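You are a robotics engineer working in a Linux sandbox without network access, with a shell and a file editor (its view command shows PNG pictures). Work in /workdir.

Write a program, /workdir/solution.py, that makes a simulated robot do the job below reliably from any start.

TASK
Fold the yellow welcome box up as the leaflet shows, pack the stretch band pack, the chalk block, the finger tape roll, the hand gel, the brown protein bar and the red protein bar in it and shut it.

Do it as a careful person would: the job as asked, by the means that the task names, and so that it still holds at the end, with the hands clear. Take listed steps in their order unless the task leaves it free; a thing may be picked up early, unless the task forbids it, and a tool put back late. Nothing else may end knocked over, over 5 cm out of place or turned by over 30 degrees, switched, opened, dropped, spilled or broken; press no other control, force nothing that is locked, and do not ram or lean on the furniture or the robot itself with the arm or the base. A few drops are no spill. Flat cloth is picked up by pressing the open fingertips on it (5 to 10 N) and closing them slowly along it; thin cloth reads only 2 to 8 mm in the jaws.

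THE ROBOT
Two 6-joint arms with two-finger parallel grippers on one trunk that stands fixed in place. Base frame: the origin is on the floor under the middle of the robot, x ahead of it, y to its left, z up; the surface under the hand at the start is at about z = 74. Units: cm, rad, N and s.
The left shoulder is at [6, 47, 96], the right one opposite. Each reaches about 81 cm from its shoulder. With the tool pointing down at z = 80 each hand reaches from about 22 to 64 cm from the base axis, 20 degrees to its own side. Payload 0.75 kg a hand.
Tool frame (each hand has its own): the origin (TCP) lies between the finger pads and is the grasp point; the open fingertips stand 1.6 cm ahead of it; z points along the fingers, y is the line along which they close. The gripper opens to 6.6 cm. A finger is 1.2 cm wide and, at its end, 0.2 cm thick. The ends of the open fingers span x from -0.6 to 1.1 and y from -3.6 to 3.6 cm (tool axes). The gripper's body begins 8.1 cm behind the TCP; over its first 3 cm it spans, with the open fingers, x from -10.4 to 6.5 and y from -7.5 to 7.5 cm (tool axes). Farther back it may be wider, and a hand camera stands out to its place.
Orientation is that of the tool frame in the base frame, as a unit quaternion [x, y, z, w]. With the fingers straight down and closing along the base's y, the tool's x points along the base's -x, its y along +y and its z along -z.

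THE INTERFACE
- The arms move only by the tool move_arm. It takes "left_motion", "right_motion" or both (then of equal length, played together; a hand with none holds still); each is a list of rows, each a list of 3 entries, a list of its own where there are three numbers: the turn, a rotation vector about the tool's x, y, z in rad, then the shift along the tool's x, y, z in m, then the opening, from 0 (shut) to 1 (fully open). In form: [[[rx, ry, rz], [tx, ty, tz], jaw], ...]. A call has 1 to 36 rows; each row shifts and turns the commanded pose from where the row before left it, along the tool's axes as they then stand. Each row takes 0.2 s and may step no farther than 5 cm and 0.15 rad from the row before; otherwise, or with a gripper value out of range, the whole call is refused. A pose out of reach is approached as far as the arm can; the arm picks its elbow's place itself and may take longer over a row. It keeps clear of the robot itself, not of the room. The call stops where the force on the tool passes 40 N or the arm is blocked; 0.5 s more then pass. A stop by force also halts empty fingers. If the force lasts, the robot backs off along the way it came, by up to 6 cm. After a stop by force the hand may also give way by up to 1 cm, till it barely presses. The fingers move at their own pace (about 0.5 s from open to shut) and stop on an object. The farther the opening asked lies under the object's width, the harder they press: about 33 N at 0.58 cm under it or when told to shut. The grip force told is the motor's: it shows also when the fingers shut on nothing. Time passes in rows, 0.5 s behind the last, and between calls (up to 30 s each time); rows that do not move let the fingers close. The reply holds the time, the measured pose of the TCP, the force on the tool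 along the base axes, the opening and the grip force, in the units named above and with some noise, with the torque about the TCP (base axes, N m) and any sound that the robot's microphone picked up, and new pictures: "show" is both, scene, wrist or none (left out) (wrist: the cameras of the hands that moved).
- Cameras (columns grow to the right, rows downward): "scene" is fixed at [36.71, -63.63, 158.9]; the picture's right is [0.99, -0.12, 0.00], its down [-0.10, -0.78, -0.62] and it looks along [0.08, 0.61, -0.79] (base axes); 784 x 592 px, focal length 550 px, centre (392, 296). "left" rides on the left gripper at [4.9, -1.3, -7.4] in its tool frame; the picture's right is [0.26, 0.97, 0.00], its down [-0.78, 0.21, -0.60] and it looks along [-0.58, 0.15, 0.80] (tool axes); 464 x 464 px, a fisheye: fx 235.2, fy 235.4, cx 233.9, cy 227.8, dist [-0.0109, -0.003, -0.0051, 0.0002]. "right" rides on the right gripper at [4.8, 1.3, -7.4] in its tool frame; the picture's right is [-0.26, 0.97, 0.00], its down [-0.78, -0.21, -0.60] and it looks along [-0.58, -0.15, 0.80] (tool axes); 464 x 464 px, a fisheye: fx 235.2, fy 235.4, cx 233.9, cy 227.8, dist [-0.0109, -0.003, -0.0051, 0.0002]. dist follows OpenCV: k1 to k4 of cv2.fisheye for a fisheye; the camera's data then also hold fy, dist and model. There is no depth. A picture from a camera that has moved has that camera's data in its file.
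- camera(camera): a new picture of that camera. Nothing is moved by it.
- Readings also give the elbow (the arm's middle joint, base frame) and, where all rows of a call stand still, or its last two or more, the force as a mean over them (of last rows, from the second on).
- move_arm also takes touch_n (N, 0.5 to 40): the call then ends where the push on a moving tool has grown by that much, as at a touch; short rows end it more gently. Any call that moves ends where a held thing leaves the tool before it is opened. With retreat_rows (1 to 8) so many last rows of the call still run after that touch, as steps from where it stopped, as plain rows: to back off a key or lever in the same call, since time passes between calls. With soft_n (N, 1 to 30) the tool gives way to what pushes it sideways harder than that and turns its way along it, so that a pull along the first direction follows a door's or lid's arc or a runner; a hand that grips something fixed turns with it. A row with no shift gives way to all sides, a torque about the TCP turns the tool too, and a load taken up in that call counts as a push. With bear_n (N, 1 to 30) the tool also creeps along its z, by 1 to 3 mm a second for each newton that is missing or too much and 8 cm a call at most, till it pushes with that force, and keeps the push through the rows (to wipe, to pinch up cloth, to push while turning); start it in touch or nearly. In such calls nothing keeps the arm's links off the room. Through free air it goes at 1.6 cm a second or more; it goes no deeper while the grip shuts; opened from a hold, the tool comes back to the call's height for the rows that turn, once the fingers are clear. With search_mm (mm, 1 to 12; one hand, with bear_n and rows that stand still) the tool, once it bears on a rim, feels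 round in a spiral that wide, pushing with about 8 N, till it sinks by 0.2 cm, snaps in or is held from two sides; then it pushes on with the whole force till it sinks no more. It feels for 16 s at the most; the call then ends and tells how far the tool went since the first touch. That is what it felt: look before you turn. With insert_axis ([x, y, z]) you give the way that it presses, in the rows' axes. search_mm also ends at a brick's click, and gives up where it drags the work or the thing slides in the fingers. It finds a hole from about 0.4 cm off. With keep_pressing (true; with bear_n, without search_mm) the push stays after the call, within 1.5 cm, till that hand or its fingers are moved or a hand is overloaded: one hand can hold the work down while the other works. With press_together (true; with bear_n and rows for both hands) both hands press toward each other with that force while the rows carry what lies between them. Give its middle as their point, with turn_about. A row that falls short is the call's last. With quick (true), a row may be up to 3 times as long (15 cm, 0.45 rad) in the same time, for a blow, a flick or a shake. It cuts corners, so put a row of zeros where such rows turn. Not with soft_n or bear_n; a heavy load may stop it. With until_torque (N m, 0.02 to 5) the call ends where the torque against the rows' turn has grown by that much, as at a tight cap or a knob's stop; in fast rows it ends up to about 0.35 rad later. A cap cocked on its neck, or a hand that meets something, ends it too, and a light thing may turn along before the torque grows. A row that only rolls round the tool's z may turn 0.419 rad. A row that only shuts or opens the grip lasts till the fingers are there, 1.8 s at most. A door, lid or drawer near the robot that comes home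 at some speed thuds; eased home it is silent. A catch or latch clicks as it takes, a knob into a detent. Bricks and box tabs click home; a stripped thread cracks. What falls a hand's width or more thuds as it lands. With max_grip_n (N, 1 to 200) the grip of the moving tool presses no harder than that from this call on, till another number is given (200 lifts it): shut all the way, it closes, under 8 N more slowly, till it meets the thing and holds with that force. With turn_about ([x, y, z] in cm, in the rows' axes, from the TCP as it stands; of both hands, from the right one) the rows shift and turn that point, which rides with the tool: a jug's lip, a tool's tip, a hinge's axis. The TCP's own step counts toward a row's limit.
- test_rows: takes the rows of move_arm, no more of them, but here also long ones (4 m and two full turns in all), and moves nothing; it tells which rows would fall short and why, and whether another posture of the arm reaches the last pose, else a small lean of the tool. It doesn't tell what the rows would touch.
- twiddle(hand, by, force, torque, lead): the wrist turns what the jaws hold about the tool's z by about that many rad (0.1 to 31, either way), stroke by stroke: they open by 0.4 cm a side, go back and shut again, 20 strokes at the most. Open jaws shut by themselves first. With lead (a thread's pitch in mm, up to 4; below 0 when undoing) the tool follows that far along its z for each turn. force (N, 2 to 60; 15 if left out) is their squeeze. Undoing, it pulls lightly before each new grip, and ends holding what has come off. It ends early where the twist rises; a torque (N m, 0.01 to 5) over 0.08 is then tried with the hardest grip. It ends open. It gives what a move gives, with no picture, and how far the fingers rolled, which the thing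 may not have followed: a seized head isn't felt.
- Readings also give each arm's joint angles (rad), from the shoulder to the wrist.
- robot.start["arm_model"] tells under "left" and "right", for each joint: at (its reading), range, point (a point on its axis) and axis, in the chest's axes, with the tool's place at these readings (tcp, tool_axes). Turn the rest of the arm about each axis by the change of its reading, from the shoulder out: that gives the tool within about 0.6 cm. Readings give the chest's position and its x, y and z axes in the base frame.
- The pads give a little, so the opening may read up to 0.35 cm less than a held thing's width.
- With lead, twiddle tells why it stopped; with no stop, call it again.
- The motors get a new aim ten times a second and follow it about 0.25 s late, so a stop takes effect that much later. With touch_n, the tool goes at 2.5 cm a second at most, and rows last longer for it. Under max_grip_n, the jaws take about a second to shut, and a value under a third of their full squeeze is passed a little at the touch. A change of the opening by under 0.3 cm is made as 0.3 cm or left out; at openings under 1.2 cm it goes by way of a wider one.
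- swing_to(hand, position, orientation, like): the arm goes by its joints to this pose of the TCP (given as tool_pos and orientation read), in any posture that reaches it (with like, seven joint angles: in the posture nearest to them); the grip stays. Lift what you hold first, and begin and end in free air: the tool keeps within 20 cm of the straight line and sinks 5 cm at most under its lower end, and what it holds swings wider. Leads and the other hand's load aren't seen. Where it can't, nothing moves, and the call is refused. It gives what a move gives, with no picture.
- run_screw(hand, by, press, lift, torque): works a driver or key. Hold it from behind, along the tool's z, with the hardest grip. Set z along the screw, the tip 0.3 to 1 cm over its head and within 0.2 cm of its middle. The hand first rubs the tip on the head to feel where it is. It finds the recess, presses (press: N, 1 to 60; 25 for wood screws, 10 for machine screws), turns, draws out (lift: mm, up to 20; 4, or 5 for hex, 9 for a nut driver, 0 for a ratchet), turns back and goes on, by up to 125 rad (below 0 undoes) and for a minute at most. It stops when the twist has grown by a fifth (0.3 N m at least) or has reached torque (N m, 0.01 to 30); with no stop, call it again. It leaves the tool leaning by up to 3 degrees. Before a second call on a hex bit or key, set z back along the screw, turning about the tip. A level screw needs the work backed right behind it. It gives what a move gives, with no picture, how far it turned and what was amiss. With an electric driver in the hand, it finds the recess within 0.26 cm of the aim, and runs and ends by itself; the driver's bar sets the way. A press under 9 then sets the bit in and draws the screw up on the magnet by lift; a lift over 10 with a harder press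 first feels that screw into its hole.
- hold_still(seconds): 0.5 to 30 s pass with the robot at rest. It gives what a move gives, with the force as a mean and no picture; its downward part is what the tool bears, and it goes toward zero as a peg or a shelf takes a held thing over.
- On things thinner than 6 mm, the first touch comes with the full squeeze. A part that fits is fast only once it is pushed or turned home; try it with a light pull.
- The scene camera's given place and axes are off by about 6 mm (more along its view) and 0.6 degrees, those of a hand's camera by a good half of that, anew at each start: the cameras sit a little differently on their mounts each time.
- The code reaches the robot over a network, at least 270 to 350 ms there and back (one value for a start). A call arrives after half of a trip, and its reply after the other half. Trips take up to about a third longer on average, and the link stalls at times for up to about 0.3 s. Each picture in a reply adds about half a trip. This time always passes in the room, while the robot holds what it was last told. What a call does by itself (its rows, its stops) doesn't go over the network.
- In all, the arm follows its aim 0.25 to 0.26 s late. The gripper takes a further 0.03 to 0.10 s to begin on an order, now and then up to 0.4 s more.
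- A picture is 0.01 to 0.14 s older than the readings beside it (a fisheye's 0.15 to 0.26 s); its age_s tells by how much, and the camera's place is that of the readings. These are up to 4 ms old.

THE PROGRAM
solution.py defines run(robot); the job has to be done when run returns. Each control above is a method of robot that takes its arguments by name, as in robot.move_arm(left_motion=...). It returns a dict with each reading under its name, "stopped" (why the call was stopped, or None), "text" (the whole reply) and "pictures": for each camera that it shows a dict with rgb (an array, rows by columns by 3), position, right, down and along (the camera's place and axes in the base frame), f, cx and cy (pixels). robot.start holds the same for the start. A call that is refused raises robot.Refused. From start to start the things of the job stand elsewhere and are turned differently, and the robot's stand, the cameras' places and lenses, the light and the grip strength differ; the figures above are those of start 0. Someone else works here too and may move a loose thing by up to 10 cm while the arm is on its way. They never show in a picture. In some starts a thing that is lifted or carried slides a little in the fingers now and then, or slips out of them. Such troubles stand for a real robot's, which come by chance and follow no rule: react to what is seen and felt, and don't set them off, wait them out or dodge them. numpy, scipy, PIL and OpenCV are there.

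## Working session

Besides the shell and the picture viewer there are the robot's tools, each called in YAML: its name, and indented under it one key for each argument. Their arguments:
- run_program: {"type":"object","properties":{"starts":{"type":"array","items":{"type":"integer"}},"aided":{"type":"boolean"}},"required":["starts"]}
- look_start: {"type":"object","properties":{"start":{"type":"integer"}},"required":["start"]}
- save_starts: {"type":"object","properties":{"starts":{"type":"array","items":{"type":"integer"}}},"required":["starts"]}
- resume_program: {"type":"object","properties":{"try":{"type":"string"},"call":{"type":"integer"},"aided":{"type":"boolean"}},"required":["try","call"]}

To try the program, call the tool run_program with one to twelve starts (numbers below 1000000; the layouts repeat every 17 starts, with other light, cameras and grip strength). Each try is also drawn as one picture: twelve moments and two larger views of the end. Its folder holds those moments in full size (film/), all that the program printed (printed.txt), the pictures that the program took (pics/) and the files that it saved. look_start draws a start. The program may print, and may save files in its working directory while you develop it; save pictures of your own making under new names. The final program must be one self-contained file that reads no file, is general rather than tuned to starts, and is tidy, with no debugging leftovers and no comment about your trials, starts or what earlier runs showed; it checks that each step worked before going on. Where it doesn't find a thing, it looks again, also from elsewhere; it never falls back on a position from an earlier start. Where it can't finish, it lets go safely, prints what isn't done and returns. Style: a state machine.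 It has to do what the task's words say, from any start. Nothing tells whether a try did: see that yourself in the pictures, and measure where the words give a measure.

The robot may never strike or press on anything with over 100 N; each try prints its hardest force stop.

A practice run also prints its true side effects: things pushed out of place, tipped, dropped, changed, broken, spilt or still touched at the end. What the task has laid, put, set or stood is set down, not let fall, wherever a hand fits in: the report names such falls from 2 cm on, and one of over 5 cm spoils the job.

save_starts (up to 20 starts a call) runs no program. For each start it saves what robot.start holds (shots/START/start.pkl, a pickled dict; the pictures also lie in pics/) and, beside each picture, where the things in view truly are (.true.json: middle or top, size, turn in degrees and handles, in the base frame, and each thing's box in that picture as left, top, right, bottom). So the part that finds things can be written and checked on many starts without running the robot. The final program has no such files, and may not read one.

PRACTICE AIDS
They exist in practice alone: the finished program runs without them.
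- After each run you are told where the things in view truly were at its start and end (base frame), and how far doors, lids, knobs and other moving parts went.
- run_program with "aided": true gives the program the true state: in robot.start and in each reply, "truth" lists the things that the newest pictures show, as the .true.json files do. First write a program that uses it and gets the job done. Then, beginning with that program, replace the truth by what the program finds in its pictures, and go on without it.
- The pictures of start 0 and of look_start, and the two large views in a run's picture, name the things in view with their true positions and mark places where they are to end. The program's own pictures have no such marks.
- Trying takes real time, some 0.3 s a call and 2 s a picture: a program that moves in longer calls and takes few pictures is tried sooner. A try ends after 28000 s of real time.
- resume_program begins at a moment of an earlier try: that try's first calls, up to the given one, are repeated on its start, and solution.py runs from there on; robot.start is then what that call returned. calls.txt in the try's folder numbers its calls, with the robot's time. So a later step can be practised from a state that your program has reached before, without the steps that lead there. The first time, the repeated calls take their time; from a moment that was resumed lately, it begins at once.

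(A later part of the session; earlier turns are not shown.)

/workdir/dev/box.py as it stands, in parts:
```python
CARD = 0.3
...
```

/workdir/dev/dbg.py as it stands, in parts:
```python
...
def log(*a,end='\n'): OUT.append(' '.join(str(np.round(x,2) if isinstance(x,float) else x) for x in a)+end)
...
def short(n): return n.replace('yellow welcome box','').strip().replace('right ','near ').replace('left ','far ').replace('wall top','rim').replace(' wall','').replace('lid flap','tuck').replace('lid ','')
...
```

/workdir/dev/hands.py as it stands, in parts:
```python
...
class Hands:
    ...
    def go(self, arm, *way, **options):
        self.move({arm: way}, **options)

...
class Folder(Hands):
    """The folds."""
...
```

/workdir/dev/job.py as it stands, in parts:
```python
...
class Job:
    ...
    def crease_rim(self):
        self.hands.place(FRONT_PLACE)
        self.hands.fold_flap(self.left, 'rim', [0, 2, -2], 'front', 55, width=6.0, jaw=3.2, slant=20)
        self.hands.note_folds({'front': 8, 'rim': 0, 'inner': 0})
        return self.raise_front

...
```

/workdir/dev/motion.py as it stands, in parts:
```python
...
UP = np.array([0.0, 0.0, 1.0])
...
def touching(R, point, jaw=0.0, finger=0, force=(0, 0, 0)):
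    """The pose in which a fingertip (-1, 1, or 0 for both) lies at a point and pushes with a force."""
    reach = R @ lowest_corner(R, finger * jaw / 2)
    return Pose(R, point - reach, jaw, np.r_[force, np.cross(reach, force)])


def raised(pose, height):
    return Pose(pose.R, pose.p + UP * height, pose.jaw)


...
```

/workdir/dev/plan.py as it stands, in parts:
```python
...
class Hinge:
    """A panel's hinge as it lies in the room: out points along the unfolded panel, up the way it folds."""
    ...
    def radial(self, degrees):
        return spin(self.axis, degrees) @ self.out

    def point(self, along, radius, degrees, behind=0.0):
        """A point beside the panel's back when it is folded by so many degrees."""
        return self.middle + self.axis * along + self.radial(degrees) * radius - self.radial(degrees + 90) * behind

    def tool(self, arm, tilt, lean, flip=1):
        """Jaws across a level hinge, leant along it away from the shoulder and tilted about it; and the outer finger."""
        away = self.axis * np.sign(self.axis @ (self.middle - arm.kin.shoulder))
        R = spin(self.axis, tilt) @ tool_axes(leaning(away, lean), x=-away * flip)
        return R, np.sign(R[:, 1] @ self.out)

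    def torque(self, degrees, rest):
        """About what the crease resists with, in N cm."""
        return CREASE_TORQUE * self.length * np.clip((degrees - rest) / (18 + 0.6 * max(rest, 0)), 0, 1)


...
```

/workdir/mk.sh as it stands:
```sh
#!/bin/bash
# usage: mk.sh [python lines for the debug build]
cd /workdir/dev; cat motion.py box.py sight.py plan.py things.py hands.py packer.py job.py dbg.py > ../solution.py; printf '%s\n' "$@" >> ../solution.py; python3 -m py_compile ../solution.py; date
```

View /workdir/start0/pics/000_scene.png

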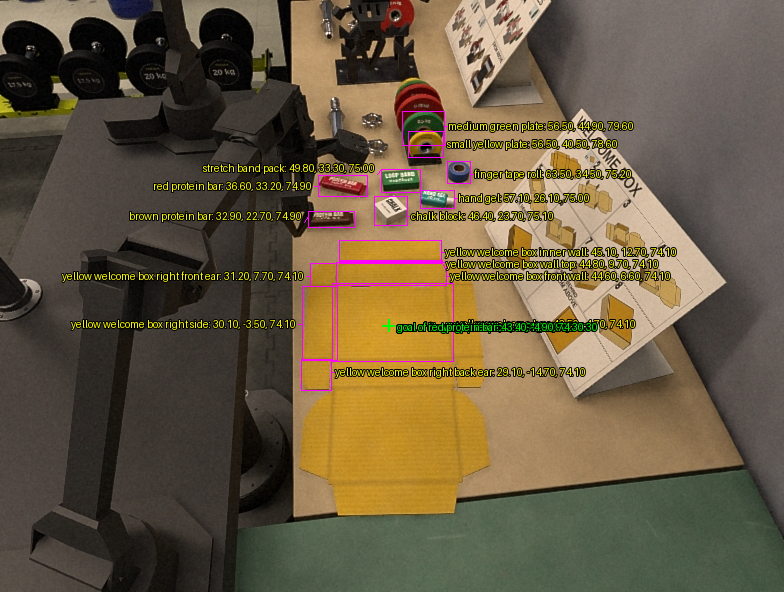

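```bash
cd /workdir && for s in 103 106 107 109; do echo "=== $s"; awk '/MARK crease_rim /{p=1} /MARK lock_front2|MARK crease_lid_flaps /{p=0} p' runs/064_start$s/dbg.txt | cut -c1-200 | head -48; done
```

```text
=== 103
== MARK crease_rim #148 t=414
#148   choose set_to_work [2, 20, 0, 1, 33, 40, 30, 15] [2.7  1.37] 4.2s
#152 set_to_work r d [-0.08  0.25  0.22] F [ 2.  0. 22.] op 0.00 
#153 set_to_work r d [-0.09  0.23  0.22] F [ 3.  2. 29.] op 0.00 
#154   V [38.58 -6.17] 10.6 q 0.94 {} T 38.4 -6.1 11/0 fbe=90 ffe=89 fs=85 nfe=89 ns=87
#155 start_flap l d [-0.22 -0.04  0.02] F [-4.  4.  2.] op 3.28 
#156 start_flap l d [-0.4  -0.08  0.04] F [-8. 11.  6.] op 3.35 
#157 start_flap l d [-0.35  0.11  0.01] F [-8. 18. 19.] op 3.38 r d [-0.08  0.24  0.22] F [ 2. -1. 28.] op 0.00 
#158 start_flap l d [-0.97 -2.17  0.69] F [-0.  1. -4.] op 3.17 
#159 start_flap l d [ 0.1  -0.15  0.43] F [ 3. -4. -2.] op 3.17 r d [-0.09  0.23  0.23] F [ 1. -1. 31.] op 0.00 
#161   V [38.55 -6.17] 10.7 q 0.94 {} T 38.4 -6.1 11/0 fbe=90 ffe=89 fs=85 nfe=89 ns=87
#162 start_flap l d [-0.03 -0.1   0.27] F [-3.  4.  2.] op 3.17 
#163 start_flap l d [-0.38 -0.09  0.02] F [-9. 14. 10.] op 3.28 
#164 start_flap l d [-0.33 -0.09  0.  ] F [-9. 19. 17.] op 3.31 r d [-0.07  0.23  0.2 ] F [ 1. -4. 32.] op 0.00 
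#165 start_flap l d [-1.16 -2.63  0.75] F [-1.  2. -2.] op 3.17 
#166 start_flap l d [0.05 0.02 0.18] F [ 4. -4. -2.] op 3.17 r d [-0.09  0.23  0.23] F [ 0. -2. 32.] op 0.00 
#168   V [38.51 -6.17] 10.7 q 0.94 {} T 38.4 -6.1 11/0 fbe=90 ffe=89 fs=85 nfe=89 ns=87
#169 start_flap l d [ 0.11 -0.1   0.23] F [-3.  4.  2.] op 3.17 
#170 start_flap l d [-0.3  -0.07  0.02] F [-7.  9.  6.] op 3.24 
#171 start_flap l d [-0.26 -0.1   0.01] F [-11.  24.  19.] op 3.35 r d [-0.06  0.22  0.2 ] F [ 3. -4. 30.] op 0.00 
#172 start_flap l d [-1.43 -2.96  0.79] F [-1. -0. -4.] op 3.17 
#173 start_flap l d [-0.03 -0.11  0.31] F [ 4. -5. -2.] op 3.17 r d [-0.11  0.21  0.22] F [ 3.  1. 28.] op 0.00 
#175   V [38.56 -6.2 ] 10.6 q 0.94 {} T 38.4 -6.1 11/0 fbe=90 ffe=89 fs=85 nfe=89 ns=87
!! #175 crease_rim: the finger slips off the rim
#180   V [38.81 -6.16] 10.2 q 0.94 {} T 38.4 -6.0 11/0 fbe=90 ffe=89 fs=85 nbe=90 nfe=89 ns=87
== MARK crease_rim2 #180 t=486
#180   choose set_to_work [2, 20, 0, 1, 33, 40, 30, 15] [2.7  1.44] 3.9s
#183 set_to_work r d [-0.13  0.15  0.24] F [ 2. -1. 22.] op 0.00 
#184 set_to_work r d [-0.15  0.16  0.25] F [ 3.  2. 28.] op 0.00 
#185   V [38.57 -6.06] 10.5 q 0.93 {} T 38.4 -6.0 11/0 fbe=90 ffe=89 fs=85 nfe=89 ns=87
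#186 start_flap l d [0.14 0.04 0.46] F [-5.  4.  2.] op 3.20 
#187 start_flap l d [-0.47 -0.83  0.42] F [-4.  5.  1.] op 3.20 
#188 start_flap l d [-0.48 -0.43 -0.11] F [-1.  8. 10.] op 3.20 r d [-0.14  0.16  0.24] F [ 3. -0. 29.] op 0.00 
#189 start_flap l d [-0.68 -1.93  0.71] F [ 1.  0. -3.] op 3.20 
#190 start_flap l d [ 0.04 -0.09  0.37] F [ 4. -4. -2.] op 3.20 r d [-0.15  0.14  0.23] F [ 1.  0. 30.] op 0.00 
#191 fold_flap l d [-0.36  0.18 -0.13] F [-4.  3.  2.] op 3.20 
#192 fold_flap l d [-0.24 -0.79  0.75] F [-4.  5.  1.] op 3.20 
#193 fold_flap l d [0.02 0.06 0.26] F [ 1. -1.  2.] op 3.20 
== MARK raise_front #194 t=520
#194   choose set_to_work [0, 20, 0, 1, 25, 10, 0, 15] [2.82 1.59] 0.5s
#198 set_to_work r d [0.01 0.23 0.28] F [-1. -2. 29.] op 0.00 
#199 set_to_work r d [0.01 0.23 0.28] F [ 2. -0. 31.] op 0.00 
#200   V [38.29 -5.84] 10.5 q 0.78 {} T 38.5 -5.9 11/0 fbe=90 fs=85 nbe=90 ns=87
#201 fold_flap l d [-0.53  0.24 -0.1 ] F [-5.  5.  6.] op 6.59 
#202 fold_flap l d [-0.4  -0.39  0.43] F [-5.  8.  0.] op 6.59 
#203 fold_flap l d [-0.13 -0.07  0.16] F [ 5. -7. -2.] op 6.59 
== MARK roll_front #204 t=547
#204   choose set_to_work [0, 0, 24, 10, 0, 15] [2.01 1.78] 0.5s
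=== 106
== MARK crease_rim #167 t=455
#167   choose set_to_work [0, 20, 20, 1, 33, 40, 0, 15] [2.7  1.54] 4.5s
#171 set_to_work r d [-0.03  0.08  0.32] F [ 1.  3. 24.] op 0.00 
#172 set_to_work r d [-0.03  0.07  0.33] F [ 4.  5. 27.] op 0.00 
#173   V [37.41 -7.06] 12.8 q 1.0 {} T 36.3 -7.1 12/0 fbe=89 ffe=88 fs=85 nfe=89 ns=85 rim=1
#174 start_flap l d [-0.18 -0.03  0.16] F [-2.  4.  3.] op 3.30 
#175 start_flap l d [-0.16 -0.08  0.15] F [-4. 13.  7.] op 3.39 
#176 start_flap l d [-0.39  0.38 -0.03] F [-10.  23.  26.] op 3.39 r d [-0.04  0.02  0.3 ] F [ 3. -0. 27.] op 0.00 
#177 start_flap l d [-0.78 -2.06  0.83] F [ 0.  0. -3.] op 3.18 
#178 start_flap l d [-0.12 -0.13  0.34] F [ 3. -4. -3.] op 3.18 r d [-0.06  0.03  0.31] F [ 3.  5. 28.] op 0.00 
#179 fold_flap l d [-0.27  0.27 -0.07] F [-7.  7. 12.] op 3.25 
#180 fold_flap l d [-0.18 -0.91  0.77] F [-2.  5.  2.] op 3.18 
#181 fold_flap l d [-0.11  0.    0.04] F [ 0. -1.  3.] op 3.18 
== MARK raise_front #182 t=497
#182   choose set_to_work [0, 20, 0, 1, 33, 10, 90, 0] [2.82 1.5 ] 0.6s
#186 set_to_work r d [ 0.08 -0.18  0.21] F [ 1.  1. 24.] op 0.00 
#187 set_to_work r d [ 0.09 -0.19  0.21] F [ 2.  2. 30.] op 0.00 
#188   V [37.01 -6.91] 12.7 q 0.79 {} T 36.3 -7.2 12/0 fbe=89 fs=85 nbe=90 ns=85
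#189 fold_flap l d [-0.36  0.38  0.  ] F [-6.  9. 11.] op 6.59 
#190 fold_flap l d [-0.34 -0.27  0.35] F [-5.  7. -1.] op 6.59 
#191 fold_flap l d [-0.19  0.05  0.01] F [ 3. -6. -2.] op 6.59 
== MARK roll_front #192 t=526
#192   choose set_to_work [0, 0, 32, 22, 0, 15] [1.95 1.68] 0.7s
#196 set_to_work r d [-0.01  0.17  0.18] F [ 2.  1. 21.] op 0.00 
#197 set_to_work r d [0.   0.15 0.19] F [ 5.  3. 32.] op 0.00 
#198   V [37.6  -7.06] 12.4 q 0.76 {} T 36.3 -7.2 12/0 fbe=89 fs=85 nbe=90 ns=85
#199 roll_front l d [-0.14 -0.03  0.15] F [-3.  3.  3.] op 0.00 
#200 roll_front l d [-0.59  0.56 -1.25] F [-2.  3.  2.] op 5.10 
#202 roll_front l d [-0.63  0.92 -1.56] F [  5. -10.  -3.] op 2.90 
#203 squeeze_front l d [ 0.31 -0.38  0.56] F [-0.  1. -2.] op 0.00 
#204 squeeze_front l d [-0.52  0.85 -1.62] F [ 3. -4. 11.] op 0.00 
#205 squeeze_front l d [-0.01  0.08 -0.43] F [ 2. -4. -4.] op 6.58 
== MARK lock_front #206 t=564
#206   choose press_rim [0] [2.34] 0.0s
#208   V [37.6  -7.06] 12.4 q 0.24 0.24 {} T 36.3 -7.2 12/0 fbe=89 ffe=88 nbe=90 nfe=89
!! #208 lock_front: the box is not seen as expected
#212   V [38.03 -7.21] 11.5 q 0.87 {} T 36.3 -7.2 12/0 fbe=89 ffe=88 fs=85 nbe=90 nfe=89 ns=85
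=== 107
== MARK crease_rim #158 t=426
#158   choose set_to_work [2, 20, 0, 1, 33, 40, 30, 15] [2.7  1.18] 5.5s
#162 set_to_work r d [-0.02  0.12  0.22] F [-2. -2. 23.] op 0.00 
#163 set_to_work r d [-0.01  0.11  0.21] F [ 2.  3. 28.] op 0.00 
#164   V [38.15 -6.84] 12.9 q 0.96 {} T 37.8 -6.9 13/0 fbe=90 ffe=89 fs=85 nfe=89 ns=86
#165 start_flap l d [-0.04  0.22  0.12] F [-3.  3.  3.] op 3.28 
#166 start_flap l d [0.15 0.09 0.28] F [-6. 12. 10.] op 3.36 
#167 start_flap l d [-0.03  0.45  0.03] F [-10.  20.  24.] op 3.40 r d [0.   0.09 0.2 ] F [ 4.  1. 27.] op 0.00 
#168 start_flap l d [-0.06 -0.02 -0.14] F [-3. 11. -1.] op 3.42 
#169 start_flap l d [ 0.06  0.1  -0.02] F [ 4. -4. -3.] op 3.28 r d [-0.02  0.09  0.22] F [ 3.  3. 26.] op 0.00 
#170 fold_flap l d [-0.16  0.36 -0.05] F [-7.  9. 14.] op 3.34 
#171 fold_flap l d [ 0.11 -0.13  0.24] F [-6.  9.  2.] op 3.34 
#172 fold_flap l d [0.07 0.11 0.06] F [ 1. -2.  3.] op 3.30 
== MARK raise_front #173 t=467
#173   choose set_to_work [0, 20, 0, 1, 25, 10, 0, 15] [2.82 1.54] 0.5s
#177 set_to_work r d [-0.02  0.17  0.25] F [-0. -2. 27.] op 0.00 
#178 set_to_work r d [-0.02  0.17  0.25] F [ 2.  1. 31.] op 0.00 
#179   V [37.95 -7.3 ] 13.0 q 0.92 {} T 37.8 -6.9 13/0 fbe=90 fs=85 inner=3 nbe=89 ns=86 rim=20
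#180 fold_flap l d [-0.19  0.67  0.1 ] F [-10.  14.  19.] op 6.59 
#181 fold_flap l d [-0.16 -0.01  0.  ] F [-5. 10.  1.] op 6.59 
#182 fold_flap l d [ 0.03  0.21 -0.1 ] F [ 5. -6. -4.] op 6.57 
== MARK roll_front #183 t=493
#183   choose set_to_work [0, 5, 24, 16, 0, 15] [1.89 1.48] 0.9s
#187 set_to_work r d [0.06 0.17 0.24] F [ 1. -2. 27.] op 0.00 
#188 set_to_work r d [0.07 0.16 0.22] F [ 1. -1. 34.] op 0.00 
#189   V [37.83 -6.32] 13.0 q 0.89 {} T 37.8 -6.9 13/0 fbe=90 fs=85 inner=4 nbe=89 ns=86 rim=20
#190 roll_front l d [0.02 0.2  0.15] F [-3.  4.  3.] op 0.00 
#191 roll_front l d [-0.34  0.42 -0.74] F [-4.  7.  6.] op 5.10 
#193 roll_front l d [-0.43  0.54 -0.8 ] F [ 6. -9.  0.] op 2.75 
#194 squeeze_front l d [ 0.38 -0.19  0.63] F [ 2. -4. -1.] op 0.84 
#195 squeeze_front l d [-0.13  0.26 -0.28] F [ 5. -8. 17.] op 0.84 
#196 squeeze_front l d [-0.04  0.2  -0.06] F [-2.  2. -1.] op 6.57 
== MARK lock_front #197 t=527
#197   choose press_rim [0] [2.7] 0.0s
#199   V [37.86 -6.23] 12.4 q 0.88 {} T 37.8 -6.4 12/0 ffe=90 front=90 inner=102 nbe=88 nfe=90 ns=89 rim=77
#200 press_rim l d [-0.01  0.06  0.17] F [ 1. -1.  2.] op 0.00 
#203 heard: click, click
#203 press_rim l d [ 0.04 -0.06  0.16] F [ 2. -5. 26.] op 0.00 
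#206   V [37.92 -6.02] 12.5 q 0.96 0.93 {'front': 92} T 37.8 -6.3 12/0 fbe=89 ffe=90 fs=89 front=90 inner=89 nbe=88 rim=90
=== 109
== MARK crease_rim #158 t=426
#158   choose set_to_work [2, 20, 0, 1, 33, 40, 30, 15] [2.7  1.39] 4.1s
#162 set_to_work r d [0.06 0.01 0.12] F [ 1.  1. 20.] op 0.00 
#163 set_to_work r d [0.05 0.   0.12] F [ 5.  7. 26.] op 0.00 
#164   V [38.59 -6.7 ] 10.5 q 0.98 {} T 38.9 -7.1 10/0 fbe=90 ffe=89 fs=85 nfe=89 ns=86
#165 start_flap l d [-0.06  0.16 -0.24] F [-3.  5.  2.] op 3.30 
#166 start_flap l d [ 0.04 -0.09  0.03] F [-7. 10.  6.] op 3.35 
#167 start_flap l d [-0.04  0.19 -0.  ] F [-8. 18. 22.] op 3.40 r d [ 0.05 -0.03  0.11] F [ 4.  1. 29.] op 0.00 
#168 start_flap l d [ 0.05 -0.06 -0.19] F [-4. 13. -1.] op 3.35 
#169 start_flap l d [ 0.11 -0.07  0.04] F [ 5. -4. -2.] op 3.17 r d [ 0.02 -0.11  0.14] F [ 1.  1. 29.] op 0.00 
#170 fold_flap l d [-0.24  0.28 -0.13] F [-8. 10. 11.] op 3.23 
#171 fold_flap l d [ 0.04 -0.31  0.11] F [-7.  9.  2.] op 3.25 
#172 fold_flap l d [ 0.09 -0.09  0.1 ] F [ 0. -2.  3.] op 3.20 
== MARK raise_front #173 t=466
#173   choose set_to_work [0, 20, 0, 1, 25, 10, 0, 15] [2.82 1.48] 0.5s
#177 set_to_work r d [0.21 0.25 0.17] F [ 3.  3. 24.] op 0.00 
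#178 set_to_work r d [0.2  0.25 0.17] F [ 4.  5. 29.] op 0.00 
#179   V [38.59 -7.19] 10.0 q 0.89 {} T 38.9 -7.1 10/0 fbe=90 fs=85 inner=4 nbe=89 ns=86 rim=20
#180 fold_flap l d [-0.47  0.39 -0.15] F [-7.  9.  9.] op 6.60 
#181 fold_flap l d [-0.13 -0.16 -0.06] F [-6. 10.  1.] op 6.60 
#182 fold_flap l d [ 0.16  0.   -0.12] F [ 5. -6. -1.] op 6.60 
== MARK roll_front #183 t=493
#183   choose set_to_work [0, 5, 32, 16, 90, 0] [1.7  1.52] 1.1s
#187 set_to_work r d [-0.15  0.13  0.18] F [ 2.  1. 24.] op 0.00 
#188 set_to_work r d [-0.15  0.13  0.17] F [ 4.  3. 27.] op 0.00 
#189   V [38.66 -6.57] 9.8 q 0.73 {} T 38.9 -7.1 10/0 fbe=90 fs=85 inner=4 nbe=89 ns=86 rim=20
#190 roll_front l d [ 0.1  -0.09 -0.1 ] F [-4.  5.  3.] op 0.00 
#191 roll_front l d [-0.35  0.01 -0.56] F [ 2. -2.  8.] op 5.10 
#193 roll_front l d [-0.36  0.46 -1.21] F [ 4. -9. -0.] op 2.92 
#194 squeeze_front l d [ 0.55 -0.32  0.9 ] F [ 4. -8. -2.] op 1.23 
#195 squeeze_front l d [-0.49  0.6  -0.91] F [ 4. -7. 13.] op 0.82 
#196 squeeze_front l d [-0.24  0.28 -0.38] F [-2.  2. -3.] op 6.55 
== MARK lock_front #197 t=530
#197   choose press_rim [0] [2.13] 0.0s
#199   V [38.71 -6.11] 9.3 q 0.89 {} T 39.0 -6.4 9/0 ffe=90 front=90 inner=101 nbe=89 nfe=90 ns=90 rim=78
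#200 press_rim l d [ 0.01 -0.07 -0.06] F [ 1. -2.  2.] op 0.00 
#201 heard: click, click
#201 press_rim l d [ 0.02 -0.03 -0.17] F [ 6. -9. 24.] op 0.00 
#205   V [38.65 -5.84] 9.2 q 0.94 0.93 {'front': 92} T 38.9 -6.4 9/0 fbe=89 ffe=90 fs=89 front=90 inner=89 nbe=89 ns=89 rim=91
```

```bash
cd /workdir && grep -n "MARK\|!!" runs/064_start104/dbg.txt | cut -c1-150; tail -32 runs/064_start104/dbg.txt | cut -c1-220; echo; grep -n "cal " runs/064_*/dbg.txt | cut -c1-220
```

```text
1:== MARK find_blank #0 t=0
2:== MARK calibrate #1 t=0
4:== MARK crease_sides #23 t=61
35:== MARK crease_sides2 #60 t=148
50:== MARK crease_sides3 #79 t=206
51:== MARK turn_ears #79 t=206
77:== MARK turn_ears2 #110 t=285
87:== MARK turn_ears3 #123 t=329
97:== MARK turn_ears4 #136 t=371
98:!! #136 turn_ears: a place is out of reach
100:== MARK turn_ears5 #141 t=381
101:!! #141 turn_ears: a place is out of reach
103:== MARK turn_ears6 #145 t=387
104:!! #145 turn_ears: a place is out of reach
106:== MARK turn_ears7 #149 t=392
107:!! #149 turn_ears: a place is out of reach
109:== MARK turn_ears8 #153 t=397
110:!! #153 turn_ears: a place is out of reach
111:== MARK give_up #155 t=400
112:!! #155 Not done: the box is not folded up; the stretch band pack is not packed; the chalk block is not packed; the finger tape roll is not packed
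#116   V [36.9  -5.76] 13.4 q 0.91 {} T 36.8 -6.3 13/0 ffe=-5 fs=85 nbe=-8 ns=84
#117 turn_ear r d [-0.09  0.26 -0.06] F [0. 2. 2.] op 4.46 
#118 grip_card r d [-0.08  0.16 -0.14] F [-0.  0.  3.] op 0.19 
#119 turn_ear r d [ 0.24 -0.59 -0.3 ] F [ 3.  0. -1.] op 0.22 
#121 turn_ear r d [-0.01  0.1  -0.27] F [ 4.  5. -3.] op 3.00 
#123   V [36.82 -6.11] 13.2 q 0.99 1.0 {'near back ear': 88} T 36.7 -6.2 13/0 ffe=-5 fs=85 nbe=89 ns=86
== MARK turn_ears3 #123 t=329
#123   choose set_to_work [10, -1, 25, 10, 30, 15] [2.22 1.47] 2.6s
#127 set_to_work r d [0.13 0.17 0.16] F [-0. -1. 25.] op 0.00 
#128 set_to_work r d [0.13 0.18 0.15] F [ 2.  1. 26.] op 0.00 
#129   V [37.21 -6.  ] 13.6 q 0.82 {} T 36.8 -6.1 13/0 fbe=90 ffe=-5 fs=85 nbe=89 ns=86
#130 turn_ear l d [0.13 0.16 0.01] F [-6.  5.  1.] op 4.54 
#131 grip_card l d [0.13 0.07 0.03] F [-5.  5.  3.] op 0.38 
#132 turn_ear l d [-0.47 -0.36 -0.  ] F [-8.  7.  2.] op 0.30 
#134 turn_ear l d [ 0.09  0.11 -0.02] F [ 6. -8. -3.] op 3.02 
#136   V [37.03 -5.87] 13.9 q 0.87 0.93 {'far front ear': 88} T 36.8 -6.1 13/0 fbe=90 ffe=90 fs=85 nbe=89 ns=85
== MARK turn_ears4 #136 t=371
!! #136 turn_ears: a place is out of reach
#141   V [37.17 -6.1 ] 12.6 q 0.95 0.95 {'near front ear': 0} T 36.8 -6.1 13/0 fbe=90 ffe=90 fs=85 nbe=89 ns=85
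== MARK turn_ears5 #141 t=381
!! #141 turn_ears: a place is out of reach
#145   V [37.18 -6.13] 12.6 q 0.95 0.96 {'near front ear': 0} T 36.8 -6.1 13/0 fbe=90 ffe=90 fs=85 nbe=89 ns=85
== MARK turn_ears6 #145 t=387
!! #145 turn_ears: a place is out of reach
#149   V [37.18 -6.11] 12.6 q 0.95 0.96 {'near front ear': 0} T 36.8 -6.1 13/0 fbe=90 ffe=90 fs=85 nbe=89 ns=85
== MARK turn_ears7 #149 t=392
!! #149 turn_ears: a place is out of reach
#153   V [37.19 -6.13] 12.6 q 0.95 0.96 {'near front ear': 0} T 36.8 -6.1 13/0 fbe=90 ffe=90 fs=85 nbe=89 ns=85
== MARK turn_ears8 #153 t=397
!! #153 turn_ears: a place is out of reach
== MARK give_up #155 t=400
!! #155 Not done: the box is not folded up; the stretch band pack is not packed; the chalk block is not packed; the finger tape roll is not packed; the hand gel is not packed; the brown protein bar is not packed; the red

runs/064_start103/dbg.txt:3:#23 cal 24.33 0.99 0.98 0.98 0.97 0.85 0.99 0.91 1.0 [39.71 -3.49 74.  ] 11.79 T 39.5 -3.4 12/0 
runs/064_start104/dbg.txt:3:#23 cal 13.05 1.0 0.97 0.99 1.0 0.99 1.0 1.0 0.97 [42.32 -2.6  74.  ] 18.04 T 42.3 -2.7 18/0 
runs/064_start105/dbg.txt:3:#23 cal 10.31 0.98 0.99 0.99 0.97 0.98 0.99 1.0 0.95 [48.21 -2.83 74.  ] 6.84 T 48.1 -2.6 7/0 
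runs/064_start106/dbg.txt:3:#23 cal 27.52 0.99 0.99 0.7 0.99 0.99 1.0 0.99 0.96 [42.79 -0.75 74.  ] 26.96 T 41.6 -0.7 27/0 
runs/064_start107/dbg.txt:3:#23 cal 16.57 0.99 0.97 0.99 1.0 0.98 0.98 0.98 0.95 [40.11 -4.21 74.  ] -11.48 T 40.0 -4.3 -12/0 
runs/064_start109/dbg.txt:3:#23 cal 25.33 0.83 0.98 0.85 0.72 0.99 1.0 0.98 1.0 [43.06 -2.12 74.  ] 19.36 T 43.3 -2.3 19/0 
```

```bash
cd /workdir && ls runs | tail -12; for r in runs/065* runs/066* runs/067*; do echo "== $r"; grep -v "start_flap [lr] d" $r/dbg.txt | cut -c1-200 | head -40; done; ls runs/067*/
```

```text
061_start18
062_start18
063_start24
064_start103
064_start104
064_start105
064_start106
064_start107
064_start109
065_start106
066_start106
067_start106
== runs/065_start106
#171 SCRIPT r d [-0.41 -0.08  0.25] F [ 0. -1. 30.] op 0.00 
#173 SCRIPT l d [-0.16  0.19  0.16] F [-8. 14. 10.] op 3.31 
#174 SCRIPT l d [-0.29  0.43 -0.01] F [-11.  21.  23.] op 3.38 
#175 SCRIPT l d [-0.26 -0.12 -0.33] F [-4. 14. -4.] op 3.39 
RES 20 0 15 10 3.2 felt [0.   0.07 0.16] d0 [-0.19  0.48 -0.01] d1 [-0.28 -0.06 -0.33] ok T 36.3 -7.1 12/0 ffe=88 fs=85 inner=3 nbe=90 nfe=89 ns=85 rim=3
#176 SCRIPT l d [-0.05  0.05 -0.04] F [ 4. -5. -5.] op 3.18 
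#177 SCRIPT l d [-0.17  0.11  0.1 ] F [-4. 10.  7.] op 3.33 
#178 SCRIPT l d [-0.26  0.28  0.01] F [-8. 21. 21.] op 3.42 
#179 SCRIPT l d [-0.16 -0.06 -0.31] F [-3. 14. -5.] op 3.42 
RES 10 0 15 10 3.2 felt [-0.  -0.   0.1] d0 [-0.19  0.33  0.01] d1 [-0.17 -0.02 -0.31] ok T 36.3 -7.1 12/0 ffe=88 fs=85 front=3 inner=2 nbe=90 nfe=89 ns=85 rim=2
#180 SCRIPT l d [-0.12 -0.05 -0.07] F [ 3. -5. -4.] op 3.18 
#181 SCRIPT l d [-0.13  0.1   0.1 ] F [-7. 15.  7.] op 3.30 
#182 SCRIPT l d [-0.23  0.17 -0.01] F [-9. 22. 21.] op 2.91 
#183 SCRIPT l d [-0.19 -0.07 -0.44] F [-4. 13. -5.] op 3.41 
RES 4 0 15 10 3.2 felt [ 0.   -0.02  0.1 ] d0 [-0.19  0.22 -0.01] d1 [-0.2  -0.03 -0.44] ok T 36.3 -7.1 12/0 ffe=88 fs=85 front=2 inner=1 nbe=90 nfe=89 ns=85 rim=1
#184 SCRIPT l d [-0.22  0.05 -0.05] F [ 4. -5. -4.] op 3.18 
#185 SCRIPT l d [-0.25 -0.01  0.14] F [-4. 12.  9.] op 3.28 
#186 SCRIPT l d [-0.41  0.42  0.  ] F [-9. 23. 24.] op 3.38 
#187 SCRIPT l d [-0.31 -0.09 -0.25] F [-4. 15. -4.] op 3.42 
RES 20 12 15 10 3.2 felt [-0.   -0.11  0.14] d0 [-0.31  0.5   0.  ] d1 [-0.33 -0.02 -0.25] ok T 36.3 -7.2 12/0 ffe=88 fs=85 front=3 inner=2 nbe=90 nfe=89 ns=85 rim=3
#188 SCRIPT l d [-0.22  0.02  0.04] F [ 2. -5. -4.] op 3.18 
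#189 SCRIPT l d [-0.28 -0.03  0.09] F [-7. 13.  7.] op 3.33 
#190 SCRIPT l d [-0.37  0.28  0.02] F [-9. 22. 25.] op 3.42 
#191 SCRIPT l d [-0.28 -0.13 -0.4 ] F [-4. 14. -5.] op 3.42 
RES 10 12 15 10 3.2 felt [-0.   -0.12  0.09] d0 [-0.3   0.35  0.02] d1 [-0.3  -0.06 -0.4 ] ok T 36.3 -7.3 11/0 ffe=88 fs=85 front=3 inner=2 nbe=90 nfe=89 ns=85 rim=2
#192 SCRIPT l d [-0.03 -0.    0.03] F [ 2. -6. -4.] op 3.18 
#193 SCRIPT l d [-0.23 -0.07  0.11] F [-6. 12.  7.] op 3.33 
#194 SCRIPT l d [-0.31  0.06 -0.03] F [-7. 20. 19.] op 3.17 
#195 SCRIPT l d [-0.27 -0.13 -0.39] F [-4. 13. -5.] op 3.42 
RES 4 12 15 10 3.2 felt [-0.   -0.16  0.11] d0 [-0.29  0.12 -0.03] d1 [-0.3  -0.07 -0.39] ok T 36.3 -7.3 11/0 ffe=88 fs=85 front=3 inner=1 nbe=90 nfe=89 ns=85 rim=1
#196 SCRIPT l d [-0.1  -0.07  0.01] F [ 2. -5. -4.] op 3.18 
#197 SCRIPT l d [-0.35 -0.14  0.15] F [-4. 12.  7.] op 3.28 
#198 SCRIPT l d [-0.54  0.29 -0.03] F [-10.  23.  24.] op 3.38 
#199 SCRIPT l d [-0.51 -0.13 -0.29] F [-4. 13. -4.] op 3.39 
RES 20 25 15 10 3.2 felt [ 0.   -0.21  0.15] d0 [-0.46  0.4  -0.03] d1 [-0.52 -0.01 -0.29] ok T 36.3 -7.3 11/0 ffe=88 fs=85 front=3 inner=2 nbe=90 nfe=89 ns=85 rim=2
#200 SCRIPT l d [-0.07 -0.03  0.07] F [ 2. -5. -4.] op 3.18 
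#201 SCRIPT l d [-0.32 -0.26  0.09] F [-5. 11.  6.] op 3.30 
#202 SCRIPT l d [-0.45  0.06 -0.02] F [-8. 22. 24.] op 3.42 
#203 SCRIPT l d [-0.42 -0.18 -0.38] F [-5. 14. -4.] op 3.44 
RES 10 25 15 10 3.2 felt [-0.   -0.33  0.09] d0 [-0.42  0.16 -0.02] d1 [-0.45 -0.08 -0.38] ok T 36.4 -7.5 10/0 ffe=88 fs=85 front=3 inner=2 nbe=90 nfe=89 ns=85 rim=2
== runs/066_start106
== MARK crease_rim #167 t=455
#167   choose set_to_work [0, 20, 20, 1, 33, 40, 0, 15] [2.7  1.54] 4.5s
#171 set_to_work r d [-0.12  0.12  0.32] F [ 2.  4. 21.] op 0.00 
#172 set_to_work r d [-0.12  0.12  0.34] F [ 3.  5. 29.] op 0.00 
#173   V [37.42 -6.96] 12.8 q 0.99 {} T 36.3 -7.0 12/0 fbe=89 ffe=88 fs=85 nfe=89 ns=85 rim=1
!! #176 STOP stopped in row 2 (left hand): the force on the tool passed its limit at 42 N (the readings are from after the stop); the commanded
RES 4 [0. 0. 0.] [ 0.37 -3.78 -1.  ] T 36.3 -7.0 12/0 fbe=89 ffe=88 fs=85 nfe=89 ns=85
RES 9 [-0.23 -1.15  0.37] [ 0.21  0.47 -3.  ] T 37.0 -7.5 13/0 fbe=89 ffe=88 fs=85 inner=1 nfe=89 ns=85 rim=1
RES 14 [-0.33 -1.61  0.68] [ 1.71 -0.59 -3.2 ] T 37.0 -7.5 13/0 fbe=89 ffe=88 fs=85 inner=1 nfe=89 ns=85 rim=1
RES 20 [-0.64 -1.64  0.68] [ 0.31  0.44 -5.  ] T 37.0 -7.4 13/0 fbe=89 ffe=88 fs=85 inner=1 nfe=89 ns=85 rim=1
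RES 25 [-0.83 -1.66  0.59] [ 0.24  0.15 -4.1 ] T 37.0 -7.4 13/0 fbe=89 ffe=88 fs=85 inner=1 nfe=89 ns=85 rim=1
RES 30 [-0.84 -1.64  0.53] [ 0.46  0.2  -4.5 ] T 37.0 -7.4 13/0 fbe=89 ffe=88 fs=85 inner=1 nfe=89 ns=85 rim=1
RES 36 [-0.93 -1.44  0.51] [ 0.2  -0.04 -4.9 ] T 37.0 -7.4 13/0 fbe=89 ffe=88 fs=85 inner=1 nfe=89 ns=85 rim=1
== runs/067_start106
== MARK crease_rim #167 t=455
#167   choose set_to_work [0, 20, 20, 1, 33, 40, 0, 15] [2.7  1.54] 4.5s
#171 set_to_work r d [-0.09  0.08  0.3 ] F [ 2.  2. 22.] op 0.00 
#172 set_to_work r d [-0.09  0.08  0.34] F [ 4.  6. 30.] op 0.00 
#173   V [37.42 -7.  ] 12.8 q 1.0 {} T 36.3 -7.0 12/0 fbe=89 ffe=88 fs=85 nfe=89 ns=85 rim=1
RES 4 [-0.39 -0.12 -0.32] [-0.01  9.85 -4.3 ] T 36.4 -7.1 12/0 fbe=89 ffe=88 fs=85 nfe=89 ns=85 rim=1
RES 9 [-0.38 -0.1  -0.2 ] [ 0.08 14.34 -4.8 ] T 36.4 -7.1 12/0 fbe=89 ffe=88 fs=85 inner=4 nfe=89 ns=85 rim=4
RES 14 [-0.4  -0.13 -0.22] [ 0.01 15.79 -2.6 ] T 36.4 -7.1 12/0 fbe=89 ffe=88 fs=85 inner=7 nfe=89 ns=85 rim=7
RES 20 [-0.39 -0.16 -0.08] [-0.83 16.19 -2.3 ] T 36.4 -7.2 12/0 fbe=89 ffe=88 fs=85 inner=10 nfe=89 ns=85 rim=11
RES 25 [-1.22 -2.    1.14] [ 0.49 -0.11 -2.8 ] T 36.4 -7.2 12/0 fbe=89 ffe=88 fs=85 nfe=89 ns=85
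RES 30 [-1.42 -2.11  1.04] [ 1.49 -0.65 -3.5 ] T 36.4 -7.2 12/0 fbe=89 ffe=88 fs=85 nfe=89 ns=85
RES 36 [-1.36 -1.83  0.8 ] [-0.29  0.99 -4.  ] T 36.4 -7.2 12/0 fbe=89 ffe=88 fs=85 nfe=89 ns=85
calls.txt
dbg.txt
film
film.png
log.pkl
marks.pkl
pics
printed.txt
solution.py
```

```bash
cd /workdir && for f in runs/059_start*/dbg.txt runs/064_*/dbg.txt; do echo "== $f"; awk '/MARK/{m=$3} /start_flap/{k++; if(k%5==3) a=$0; if(k%5==4){ split(a,x," r d"); sub(/.*start_flap/,"",x[1]); s=$0; sub(/.*start_flap/,"",s); print m, "|", x[1], "|", s}}' $f; done | cut -c1-170
```

```text
== runs/059_start0/dbg.txt
crease_sides |  |  r d [-0.21 -0.34 -0.05] F [19.  0. -0.] op 6.60 
crease_sides2 |  l d [-0.23  0.04  0.02] F [-17.  14.  22.] op 6.60 |  l d [-0.44  0.12 -1.01] F [-14.   6.  -5.] op 6.60 
crease_rim |  l d [-0.16  0.27 -0.06] F [-9. 20. 24.] op 3.23 |  l d [-0.12 -0.04 -0.1 ] F [-4. 14.  0.] op 3.24 
crease_lid_flaps |  |  r d [-0.08  0.2   0.16] F [ -2. -12.  -0.] op 6.60 
crease_lid_flaps2 |  |  r d [-3.22  1.86 -1.4 ] F [10.  4. -4.] op 6.58 
crease_lid_flaps2 |  |  r d [-1.45 -0.44 -1.46] F [20.  2. -6.] op 6.60 
crease_lid_flaps2 |  |  r d [-2.27 -0.27 -1.65] F [18.  1. -5.] op 6.60 
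crease_lid_flaps3 |  |  r d [-0.27 -0.4  -0.03] F [20.  2. -0.] op 6.60 
crease_lid_flaps4 |  |  r d [-0.07 -0.32 -0.31] F [-13.  -2.  -2.] op 6.60 
== runs/059_start18/dbg.txt
crease_sides |  |  r d [-0.21 -0.29 -0.09] F [18.  0. -2.] op 6.60 
crease_sides2 |  l d [-0.31  0.16  0.01] F [-17.  11.  23.] op 6.60 |  l d [-0.39  0.24 -0.93] F [-13.   6.  -4.] op 6.60 
crease_rim |  l d [-0.25  0.07 -0.01] F [-5. 16. 20.] op 3.24 |  l d [-0.2  -0.16  0.01] F [-5. 13.  0.] op 3.32 
crease_lid_flaps |  |  r d [-0.35  0.3  -0.04] F [ -1. -11.  -2.] op 6.60 
crease_lid_flaps4 |  |  r d [-0.21 -0.5  -0.07] F [19.  2. -2.] op 6.60 
crease_lid_flaps5 |  |  r d [-0.3  -0.32 -0.6 ] F [-15.  -2.  -2.] op 6.60 
== runs/059_start24/dbg.txt
crease_sides |  |  r d [-0.18 -0.26 -0.03] F [17. -0. -1.] op 6.59 
crease_sides2 |  l d [-0.15  0.22  0.  ] F [-19.  14.  23.] op 6.59 |  l d [-0.33  0.31 -0.96] F [-14.   6.  -4.] op 6.59 
crease_rim |  l d [-0.06  0.31 -0.06] F [-8. 19. 21.] op 3.28 |  l d [-0.72 -1.81  0.42] F [-0.  1. -4.] op 3.12 
crease_rim |  l d [-0.25  0.14 -0.01] F [-9. 20. 20.] op 3.31 |  l d [-0.16 -0.15 -0.12] F [-5. 14.  2.] op 3.35 
crease_lid_flaps |  |  r d [-0.76  2.69  0.28] F [-0.  0. -5.] op 6.59 
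crease_lid_flaps |  |  r d [0.14 0.14 0.03] F [ -2. -16.   1.] op 6.59 
crease_lid_flaps2 |  |  r d [-0.11 -0.3  -0.09] F [20.  3. -1.] op 6.59 
crease_lid_flaps3 |  |  r d [-0.34 -0.12 -0.64] F [-15.  -1.  -2.] op 6.59 
== runs/064_start103/dbg.txt
crease_sides |  |  r d [-0.32 -0.39 -0.26] F [17. -1. -1.] op 6.59 
crease_sides2 |  l d [-0.08  0.23  0.02] F [-16.  13.  22.] op 6.59 |  l d [-0.33  0.29 -0.72] F [-14.   8.  -2.] op 6.59 
crease_rim |  l d [-0.35  0.11  0.01] F [-8. 18. 19.] op 3.38 |  l d [-0.97 -2.17  0.69] F [-0.  1. -4.] op 3.17 
crease_rim |  l d [-0.33 -0.09  0.  ] F [-9. 19. 17.] op 3.31 |  l d [-1.16 -2.63  0.75] F [-1.  2. -2.] op 3.17 
crease_rim |  l d [-0.26 -0.1   0.01] F [-11.  24.  19.] op 3.35 |  l d [-1.43 -2.96  0.79] F [-1. -0. -4.] op 3.17 
crease_rim2 |  l d [-0.48 -0.43 -0.11] F [-1.  8. 10.] op 3.20 |  l d [-0.68 -1.93  0.71] F [ 1.  0. -3.] op 3.20 
== runs/064_start104/dbg.txt
crease_sides |  |  r d [-0.25 -0.15  0.1 ] F [18.  0.  0.] op 6.59 
crease_sides2 |  l d [ 0.01  0.12 -0.  ] F [-17.  12.  21.] op 6.59 |  l d [-0.32  0.24 -0.68] F [-13.   4.  -3.] op 6.59 
== runs/064_start105/dbg.txt
crease_sides |  |  r d [-0.23 -0.28  0.  ] F [18. -0. -0.] op 6.60 
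crease_sides2 |  l d [-0.01  0.22  0.04] F [-15.  12.  22.] op 6.60 |  l d [-0.3   0.26 -0.64] F [-13.   5.  -3.] op 6.60 
crease_rim |  l d [-0.25  0.07 -0.03] F [-7. 16. 20.] op 3.25 |  l d [-0.75 -2.01  0.69] F [-1.  2. -4.] op 3.23 
== runs/064_start106/dbg.txt
crease_sides |  |  r d [-0.15 -0.3  -0.03] F [18. -1.  0.] op 6.59 
crease_sides2 |  l d [-0.29  0.19 -0.01] F [-19.  13.  24.] op 6.59 |  l d [-0.19  0.23 -0.64] F [-11.   6.  -3.] op 6.59 
crease_rim |  l d [-0.39  0.38 -0.03] F [-10.  23.  26.] op 3.39 |  l d [-0.78 -2.06  0.83] F [ 0.  0. -3.] op 3.18 
== runs/064_start107/dbg.txt
crease_sides |  |  r d [-0.19 -0.24 -0.01] F [18.  0. -0.] op 6.59 
crease_sides2 |  l d [-0.2   0.14 -0.01] F [-17.  13.  21.] op 6.59 |  l d [-0.35  0.19 -0.69] F [-13.   6.  -4.] op 6.59 
crease_rim |  l d [-0.03  0.45  0.03] F [-10.  20.  24.] op 3.40 |  l d [-0.06 -0.02 -0.14] F [-3. 11. -1.] op 3.42 
crease_lid_flaps |  |  r d [-0.1   0.3  -0.22] F [ -3. -13.  -3.] op 6.59 
crease_lid_flaps2 |  |  r d [-0.18 -0.13  0.04] F [19.  4.  1.] op 6.59 
crease_lid_flaps3 |  |  r d [-0.31  0.1  -0.48] F [-15.   0.  -2.] op 6.59 
== runs/064_start109/dbg.txt
crease_sides |  |  r d [-0.19 -0.23 -0.11] F [18.  0. -0.] op 6.60 
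crease_sides2 |  l d [-0.13  0.08 -0.  ] F [-16.  12.  20.] op 6.60 |  l d [-0.51  0.21 -1.13] F [-14.   7.  -5.] op 6.60 
crease_rim |  l d [-0.04  0.19 -0.  ] F [-8. 18. 22.] op 3.40 |  l d [ 0.05 -0.06 -0.19] F [-4. 13. -1.] op 3.35 
crease_lid_flaps |  |  r d [ 0.   -0.05 -0.33] F [ -2. -15.  -1.] op 6.60 
crease_lid_flaps2 |  |  r d [-0.16 -0.25 -0.07] F [19.  3. -0.] op 6.60 
crease_lid_flaps3 |  |  r d [-0.17 -0.14 -0.28] F [-15.  -3.  -1.] op 6.60 
```

```bash
cd /workdir && cat > dev/x1.py <<'EOF'
class Halt(Exception): pass
def attempt(h, arm, name, along, tilt, lean, flip, width, jaw, thrust, dig, follow=0, angles=(4,9,14,18,22,26,30,35,40,45)):
    hinge=Hinge(h.box,name); L=arm
    def pose(angle, push, outside=0.0, down=0.0):
        Rt,outer=hinge.tool(arm,-tilt+follow*angle,lean,flip)
        lift = hinge.radial(angle + 90) * hinge.torque(angle/2, 0) / width * (push > 0)
        force = lift - hinge.radial(angle) * push - UP * down
        return touching(Rt, hinge.point(along, width + outside, angle, CARD / 2), jaw, outer, force)
    h.rig.go(L, raised(pose(0, 0, 1.2), 3),raised(pose(0, 0, 1.2), 0.7))
    h.rig.go(L, pose(0, 0, 1.2, 3), pose(0, 5, -0.15, 3), step=0.7, rest=1)
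    miss = L.p - pose(0, 0).p; felt = miss - hinge.axis * (miss @ hinge.axis); hinge.middle = hinge.middle + felt
    h.rig.go(L,pose(0, 0, 0.5, 3), pose(0, 0, 0.5, dig), pose(0, thrust, 0, dig),step=0.7)
    log('RES ---- tilt',tilt,'lean',lean,'follow',follow,'thrust',thrust,'dig',dig,'jaw',jaw)
    for a in angles:
        h.rig.go(L,pose(a,thrust),step=1.2,show='wrist'); d=(L.p-L.aim[1])@h.box.R
        t={short(t['name']):t for t in h.rig.reply.get('truth',[])}
        log('RES',a,d,np.round(L.force@h.box.R),[t.get(k,{}).get('now') for k in('front','rim','inner')])
        if d[1]<-1: break
    h.rig.go(L,pose(a,0,2))
def start_flap(h, arm, name, along, tilt, lean, flip, width, jaw, thrust):
    for v in VARIANTS: attempt(h,arm,name,along,v.get('tilt',tilt),v.get('lean',lean),flip,width,v.get('jaw',jaw),v.get('thrust',10),v.get('dig',9),v.get('follow',0))
    raise Halt
Folder.start_flap=start_flap
def SCRIPT(job):
    try: job.crease_rim()
    except Halt: pass
EOF
./mk.sh "RESUME=('064_start106','crease_rim')" "$(cat dev/x1.py)" "VARIANTS=[dict(tilt=32),dict(tilt=20),dict(tilt=10)]"
```

```text
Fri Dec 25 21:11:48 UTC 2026
```

resume_program:
  try: "064_start106"
  call: 167
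  aided: true

```text
start 106: the program ran to its end; ended at 524 s after 37 calls; force stops 0; side effects: wb box front is still touched; picture: runs/068_start106/film.png
truly, at the start (base frame, cm): yellow welcome box middle [41.6, -0.7, 74.1], turned -153.0 degrees; stretch band pack middle [45.7, 34.3, 75.0], turned 7.0 degrees; yellow welcome box inside top [41.7, -0.9, 74.3], turned -153.0 degrees; chalk block middle [45.3, 26.7, 75.1], turned -86.0 degrees; finger tape roll middle [56.2, 34.0, 75.2], turned -110.0 degrees; hand gel middle [54.9, 24.8, 75.0], turned -5.0 degrees; brown protein bar middle [32.7, 25.2, 74.9], turned 7.0 degrees; red protein bar middle [34.0, 33.0, 74.9], turned -22.0 degrees; yellow welcome box right front ear middle [24.6, 3.3, 74.1], turned to -0.0 degrees (shut 90.0, open 0.0); yellow welcome box front wall middle [36.5, 9.5, 74.1], turned to -0.0 degrees (shut 90.0, open 0.0); yellow welcome box wall top middle [35.1, 12.2, 74.1], turned to -0.0 degrees (shut 90.0, open 0.0); yellow welcome box right side middle [29.6, -6.7, 74.1], turned to 0.0 degrees (shut 90.0, open 0.0); yellow welcome box inner wall middle [33.8, 15.0, 74.1], turned to -0.0 degrees (shut 90.0, open 0.0); yellow welcome box right back ear middle [34.7, -16.8, 74.1], turned to 0.0 degrees (shut 90.0, open 0.0); yellow welcome box left front ear middle [48.6, 15.3, 74.1], turned to -0.0 degrees (shut 90.0, open 0.0); yellow welcome box back wall middle [46.8, -10.9, 74.1], turned to -0.0 degrees (shut 90.0, open 0.0)
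truly, at the end (base frame, cm): yellow welcome box middle [36.4, -7.3, 74.2], turned -168.0 degrees; stretch band pack middle [45.7, 34.3, 75.0], turned 7.0 degrees; chalk block middle [45.3, 26.7, 75.1], turned -86.0 degrees; finger tape roll middle [56.2, 34.0, 75.2], turned -110.0 degrees; hand gel middle [54.9, 24.8, 75.0], turned -5.0 degrees; brown protein bar middle [32.7, 25.2, 74.9], turned 7.0 degrees; red protein bar middle [34.0, 33.0, 74.9], turned -22.0 degrees; yellow welcome box front wall middle [33.9, 3.8, 74.1], turned to 0.1 degrees (shut 90.0, open 0.0); yellow welcome box wall top middle [33.3, 6.8, 74.2], turned to 5.9 degrees (shut 90.0, open 0.0); yellow welcome box inner wall middle [32.7, 9.7, 75.1], turned to 12.3 degrees (shut 90.0, open 0.0); yellow welcome box left front ear middle [42.4, 2.6, 77.1], turned to 88.5 degrees (shut 90.0, open 0.0); yellow welcome box right front ear middle [26.8, -0.8, 77.1], turned to 88.6 degrees (shut 90.0, open 0.0); yellow welcome box left side middle [47.0, -5.0, 76.9], turned to 84.9 degrees (shut 90.0, open 0.0); yellow welcome box right side middle [25.7, -9.7, 76.9], turned to 85.0 degrees (shut 90.0, open 0.0); yellow welcome box left back ear middle [45.9, -13.8, 77.2], turned to 89.4 degrees (shut 90.0, open 0.0); yellow welcome box right back ear middle [30.4, -17.2, 77.2], turned to 89.6 degrees (shut 90.0, open 0.0)
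truly, parts that move: yellow welcome box right front ear turns from 90 (shut) to 0 (open) degrees: -0 at the start, -0 to 88.7 on the way, 88.6 at the end; yellow welcome box front wall turns from 90 (shut) to 0 (open) degrees: -0 at the start, -0 to 0.2 on the way, 0.1 at the end; yellow welcome box wall top turns from 90 (shut) to 0 (open) degrees: -0 at the start, -0 to 22.3 on the way, 5.9 at the end; yellow welcome box right side turns from 90 (shut) to 0 (open) degrees: 0 at the start, 0 to 85.1 on the way, 85 at the end; yellow welcome box inner wall turns from 90 (shut) to 0 (open) degrees: -0 at the start, -0.5 to 35 on the way, 12.3 at the end; yellow welcome box right back ear turns from 90 (shut) to 0 (open) degrees: 0 at the start, 0 to 89.7 on the way, 89.6 at the end; yellow welcome box left front ear turns from 90 (shut) to 0 (open) degrees: -0 at the start, -0 to 88.5 on the way, 88.5 at the end; yellow welcome box back wall turns from 90 (shut) to 0 (open) degrees: -0 at the start, -0 to 0.1 on the way, 0 at the end
```

```bash
cd /workdir && grep "RES\|!!" runs/068*/dbg.txt | cut -c1-200
```

```text
RES ---- tilt 32 lean 20 follow 0 thrust 10 dig 9 jaw 3.2
RES 4 [-0.64  0.24 -0.52] [-3. 14. -5.] [0.1, 1.7, 1.3]
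RES 9 [-0.53  0.17 -0.51] [-2. 12. -3.] [0.1, 3.9, 4.0]
RES 14 [-0.96 -1.63  1.09] [-0. -0. -2.] [0.1, 0.6, -0.1]
RES ---- tilt 20 lean 20 follow 0 thrust 10 dig 9 jaw 3.2
RES 4 [-0.43 -0.11 -0.38] [ 0. 12. -4.] [0.1, 0.8, 0.0]
RES 9 [-0.42 -0.07 -0.44] [-0. 13. -4.] [0.1, 3.1, 2.7]
RES 14 [-0.42 -0.08 -0.45] [-1. 14. -4.] [0.1, 5.6, 5.3]
RES 18 [-0.42 -0.08 -0.29] [-1. 14. -3.] [0.1, 8.6, 8.3]
RES 22 [-0.41 -0.11 -0.21] [-1. 14. -3.] [0.1, 11.0, 10.7]
RES 26 [-0.96 -1.66  0.82] [ 1.  0. -4.] [0.2, 0.4, -0.3]
RES ---- tilt 10 lean 20 follow 0 thrust 10 dig 9 jaw 3.2
RES 4 [-0.37 -0.1  -0.44] [ 1. 12. -6.] [0.2, 0.7, -0.2]
RES 9 [-0.36 -0.06 -0.52] [-0. 14. -4.] [0.1, 2.9, 2.4]
RES 14 [-0.38 -0.06 -0.51] [ 0. 15. -5.] [0.1, 5.4, 5.1]
RES 18 [-0.38 -0.05 -0.4 ] [-0. 14. -5.] [0.1, 8.1, 7.7]
RES 22 [-0.36 -0.04 -0.43] [-2. 15. -3.] [0.1, 10.0, 9.6]
RES 26 [-0.34 -0.05 -0.47] [-1. 15. -4.] [0.1, 12.0, 11.7]
RES 30 [-0.33 -0.02 -0.39] [-1. 15. -3.] [0.1, 14.4, 14.1]
RES 35 [-0.34 -0.19 -0.07] [-2. 15.  0.] [0.1, 20.3, 17.0]
RES 40 [-0.35 -0.44  0.18] [-0. 13.  1.] [0.1, 22.3, 24.5]
RES 45 [-0.36 -0.81  0.41] [-1.  9.  2.] [0.1, 22.3, 35.0]
```

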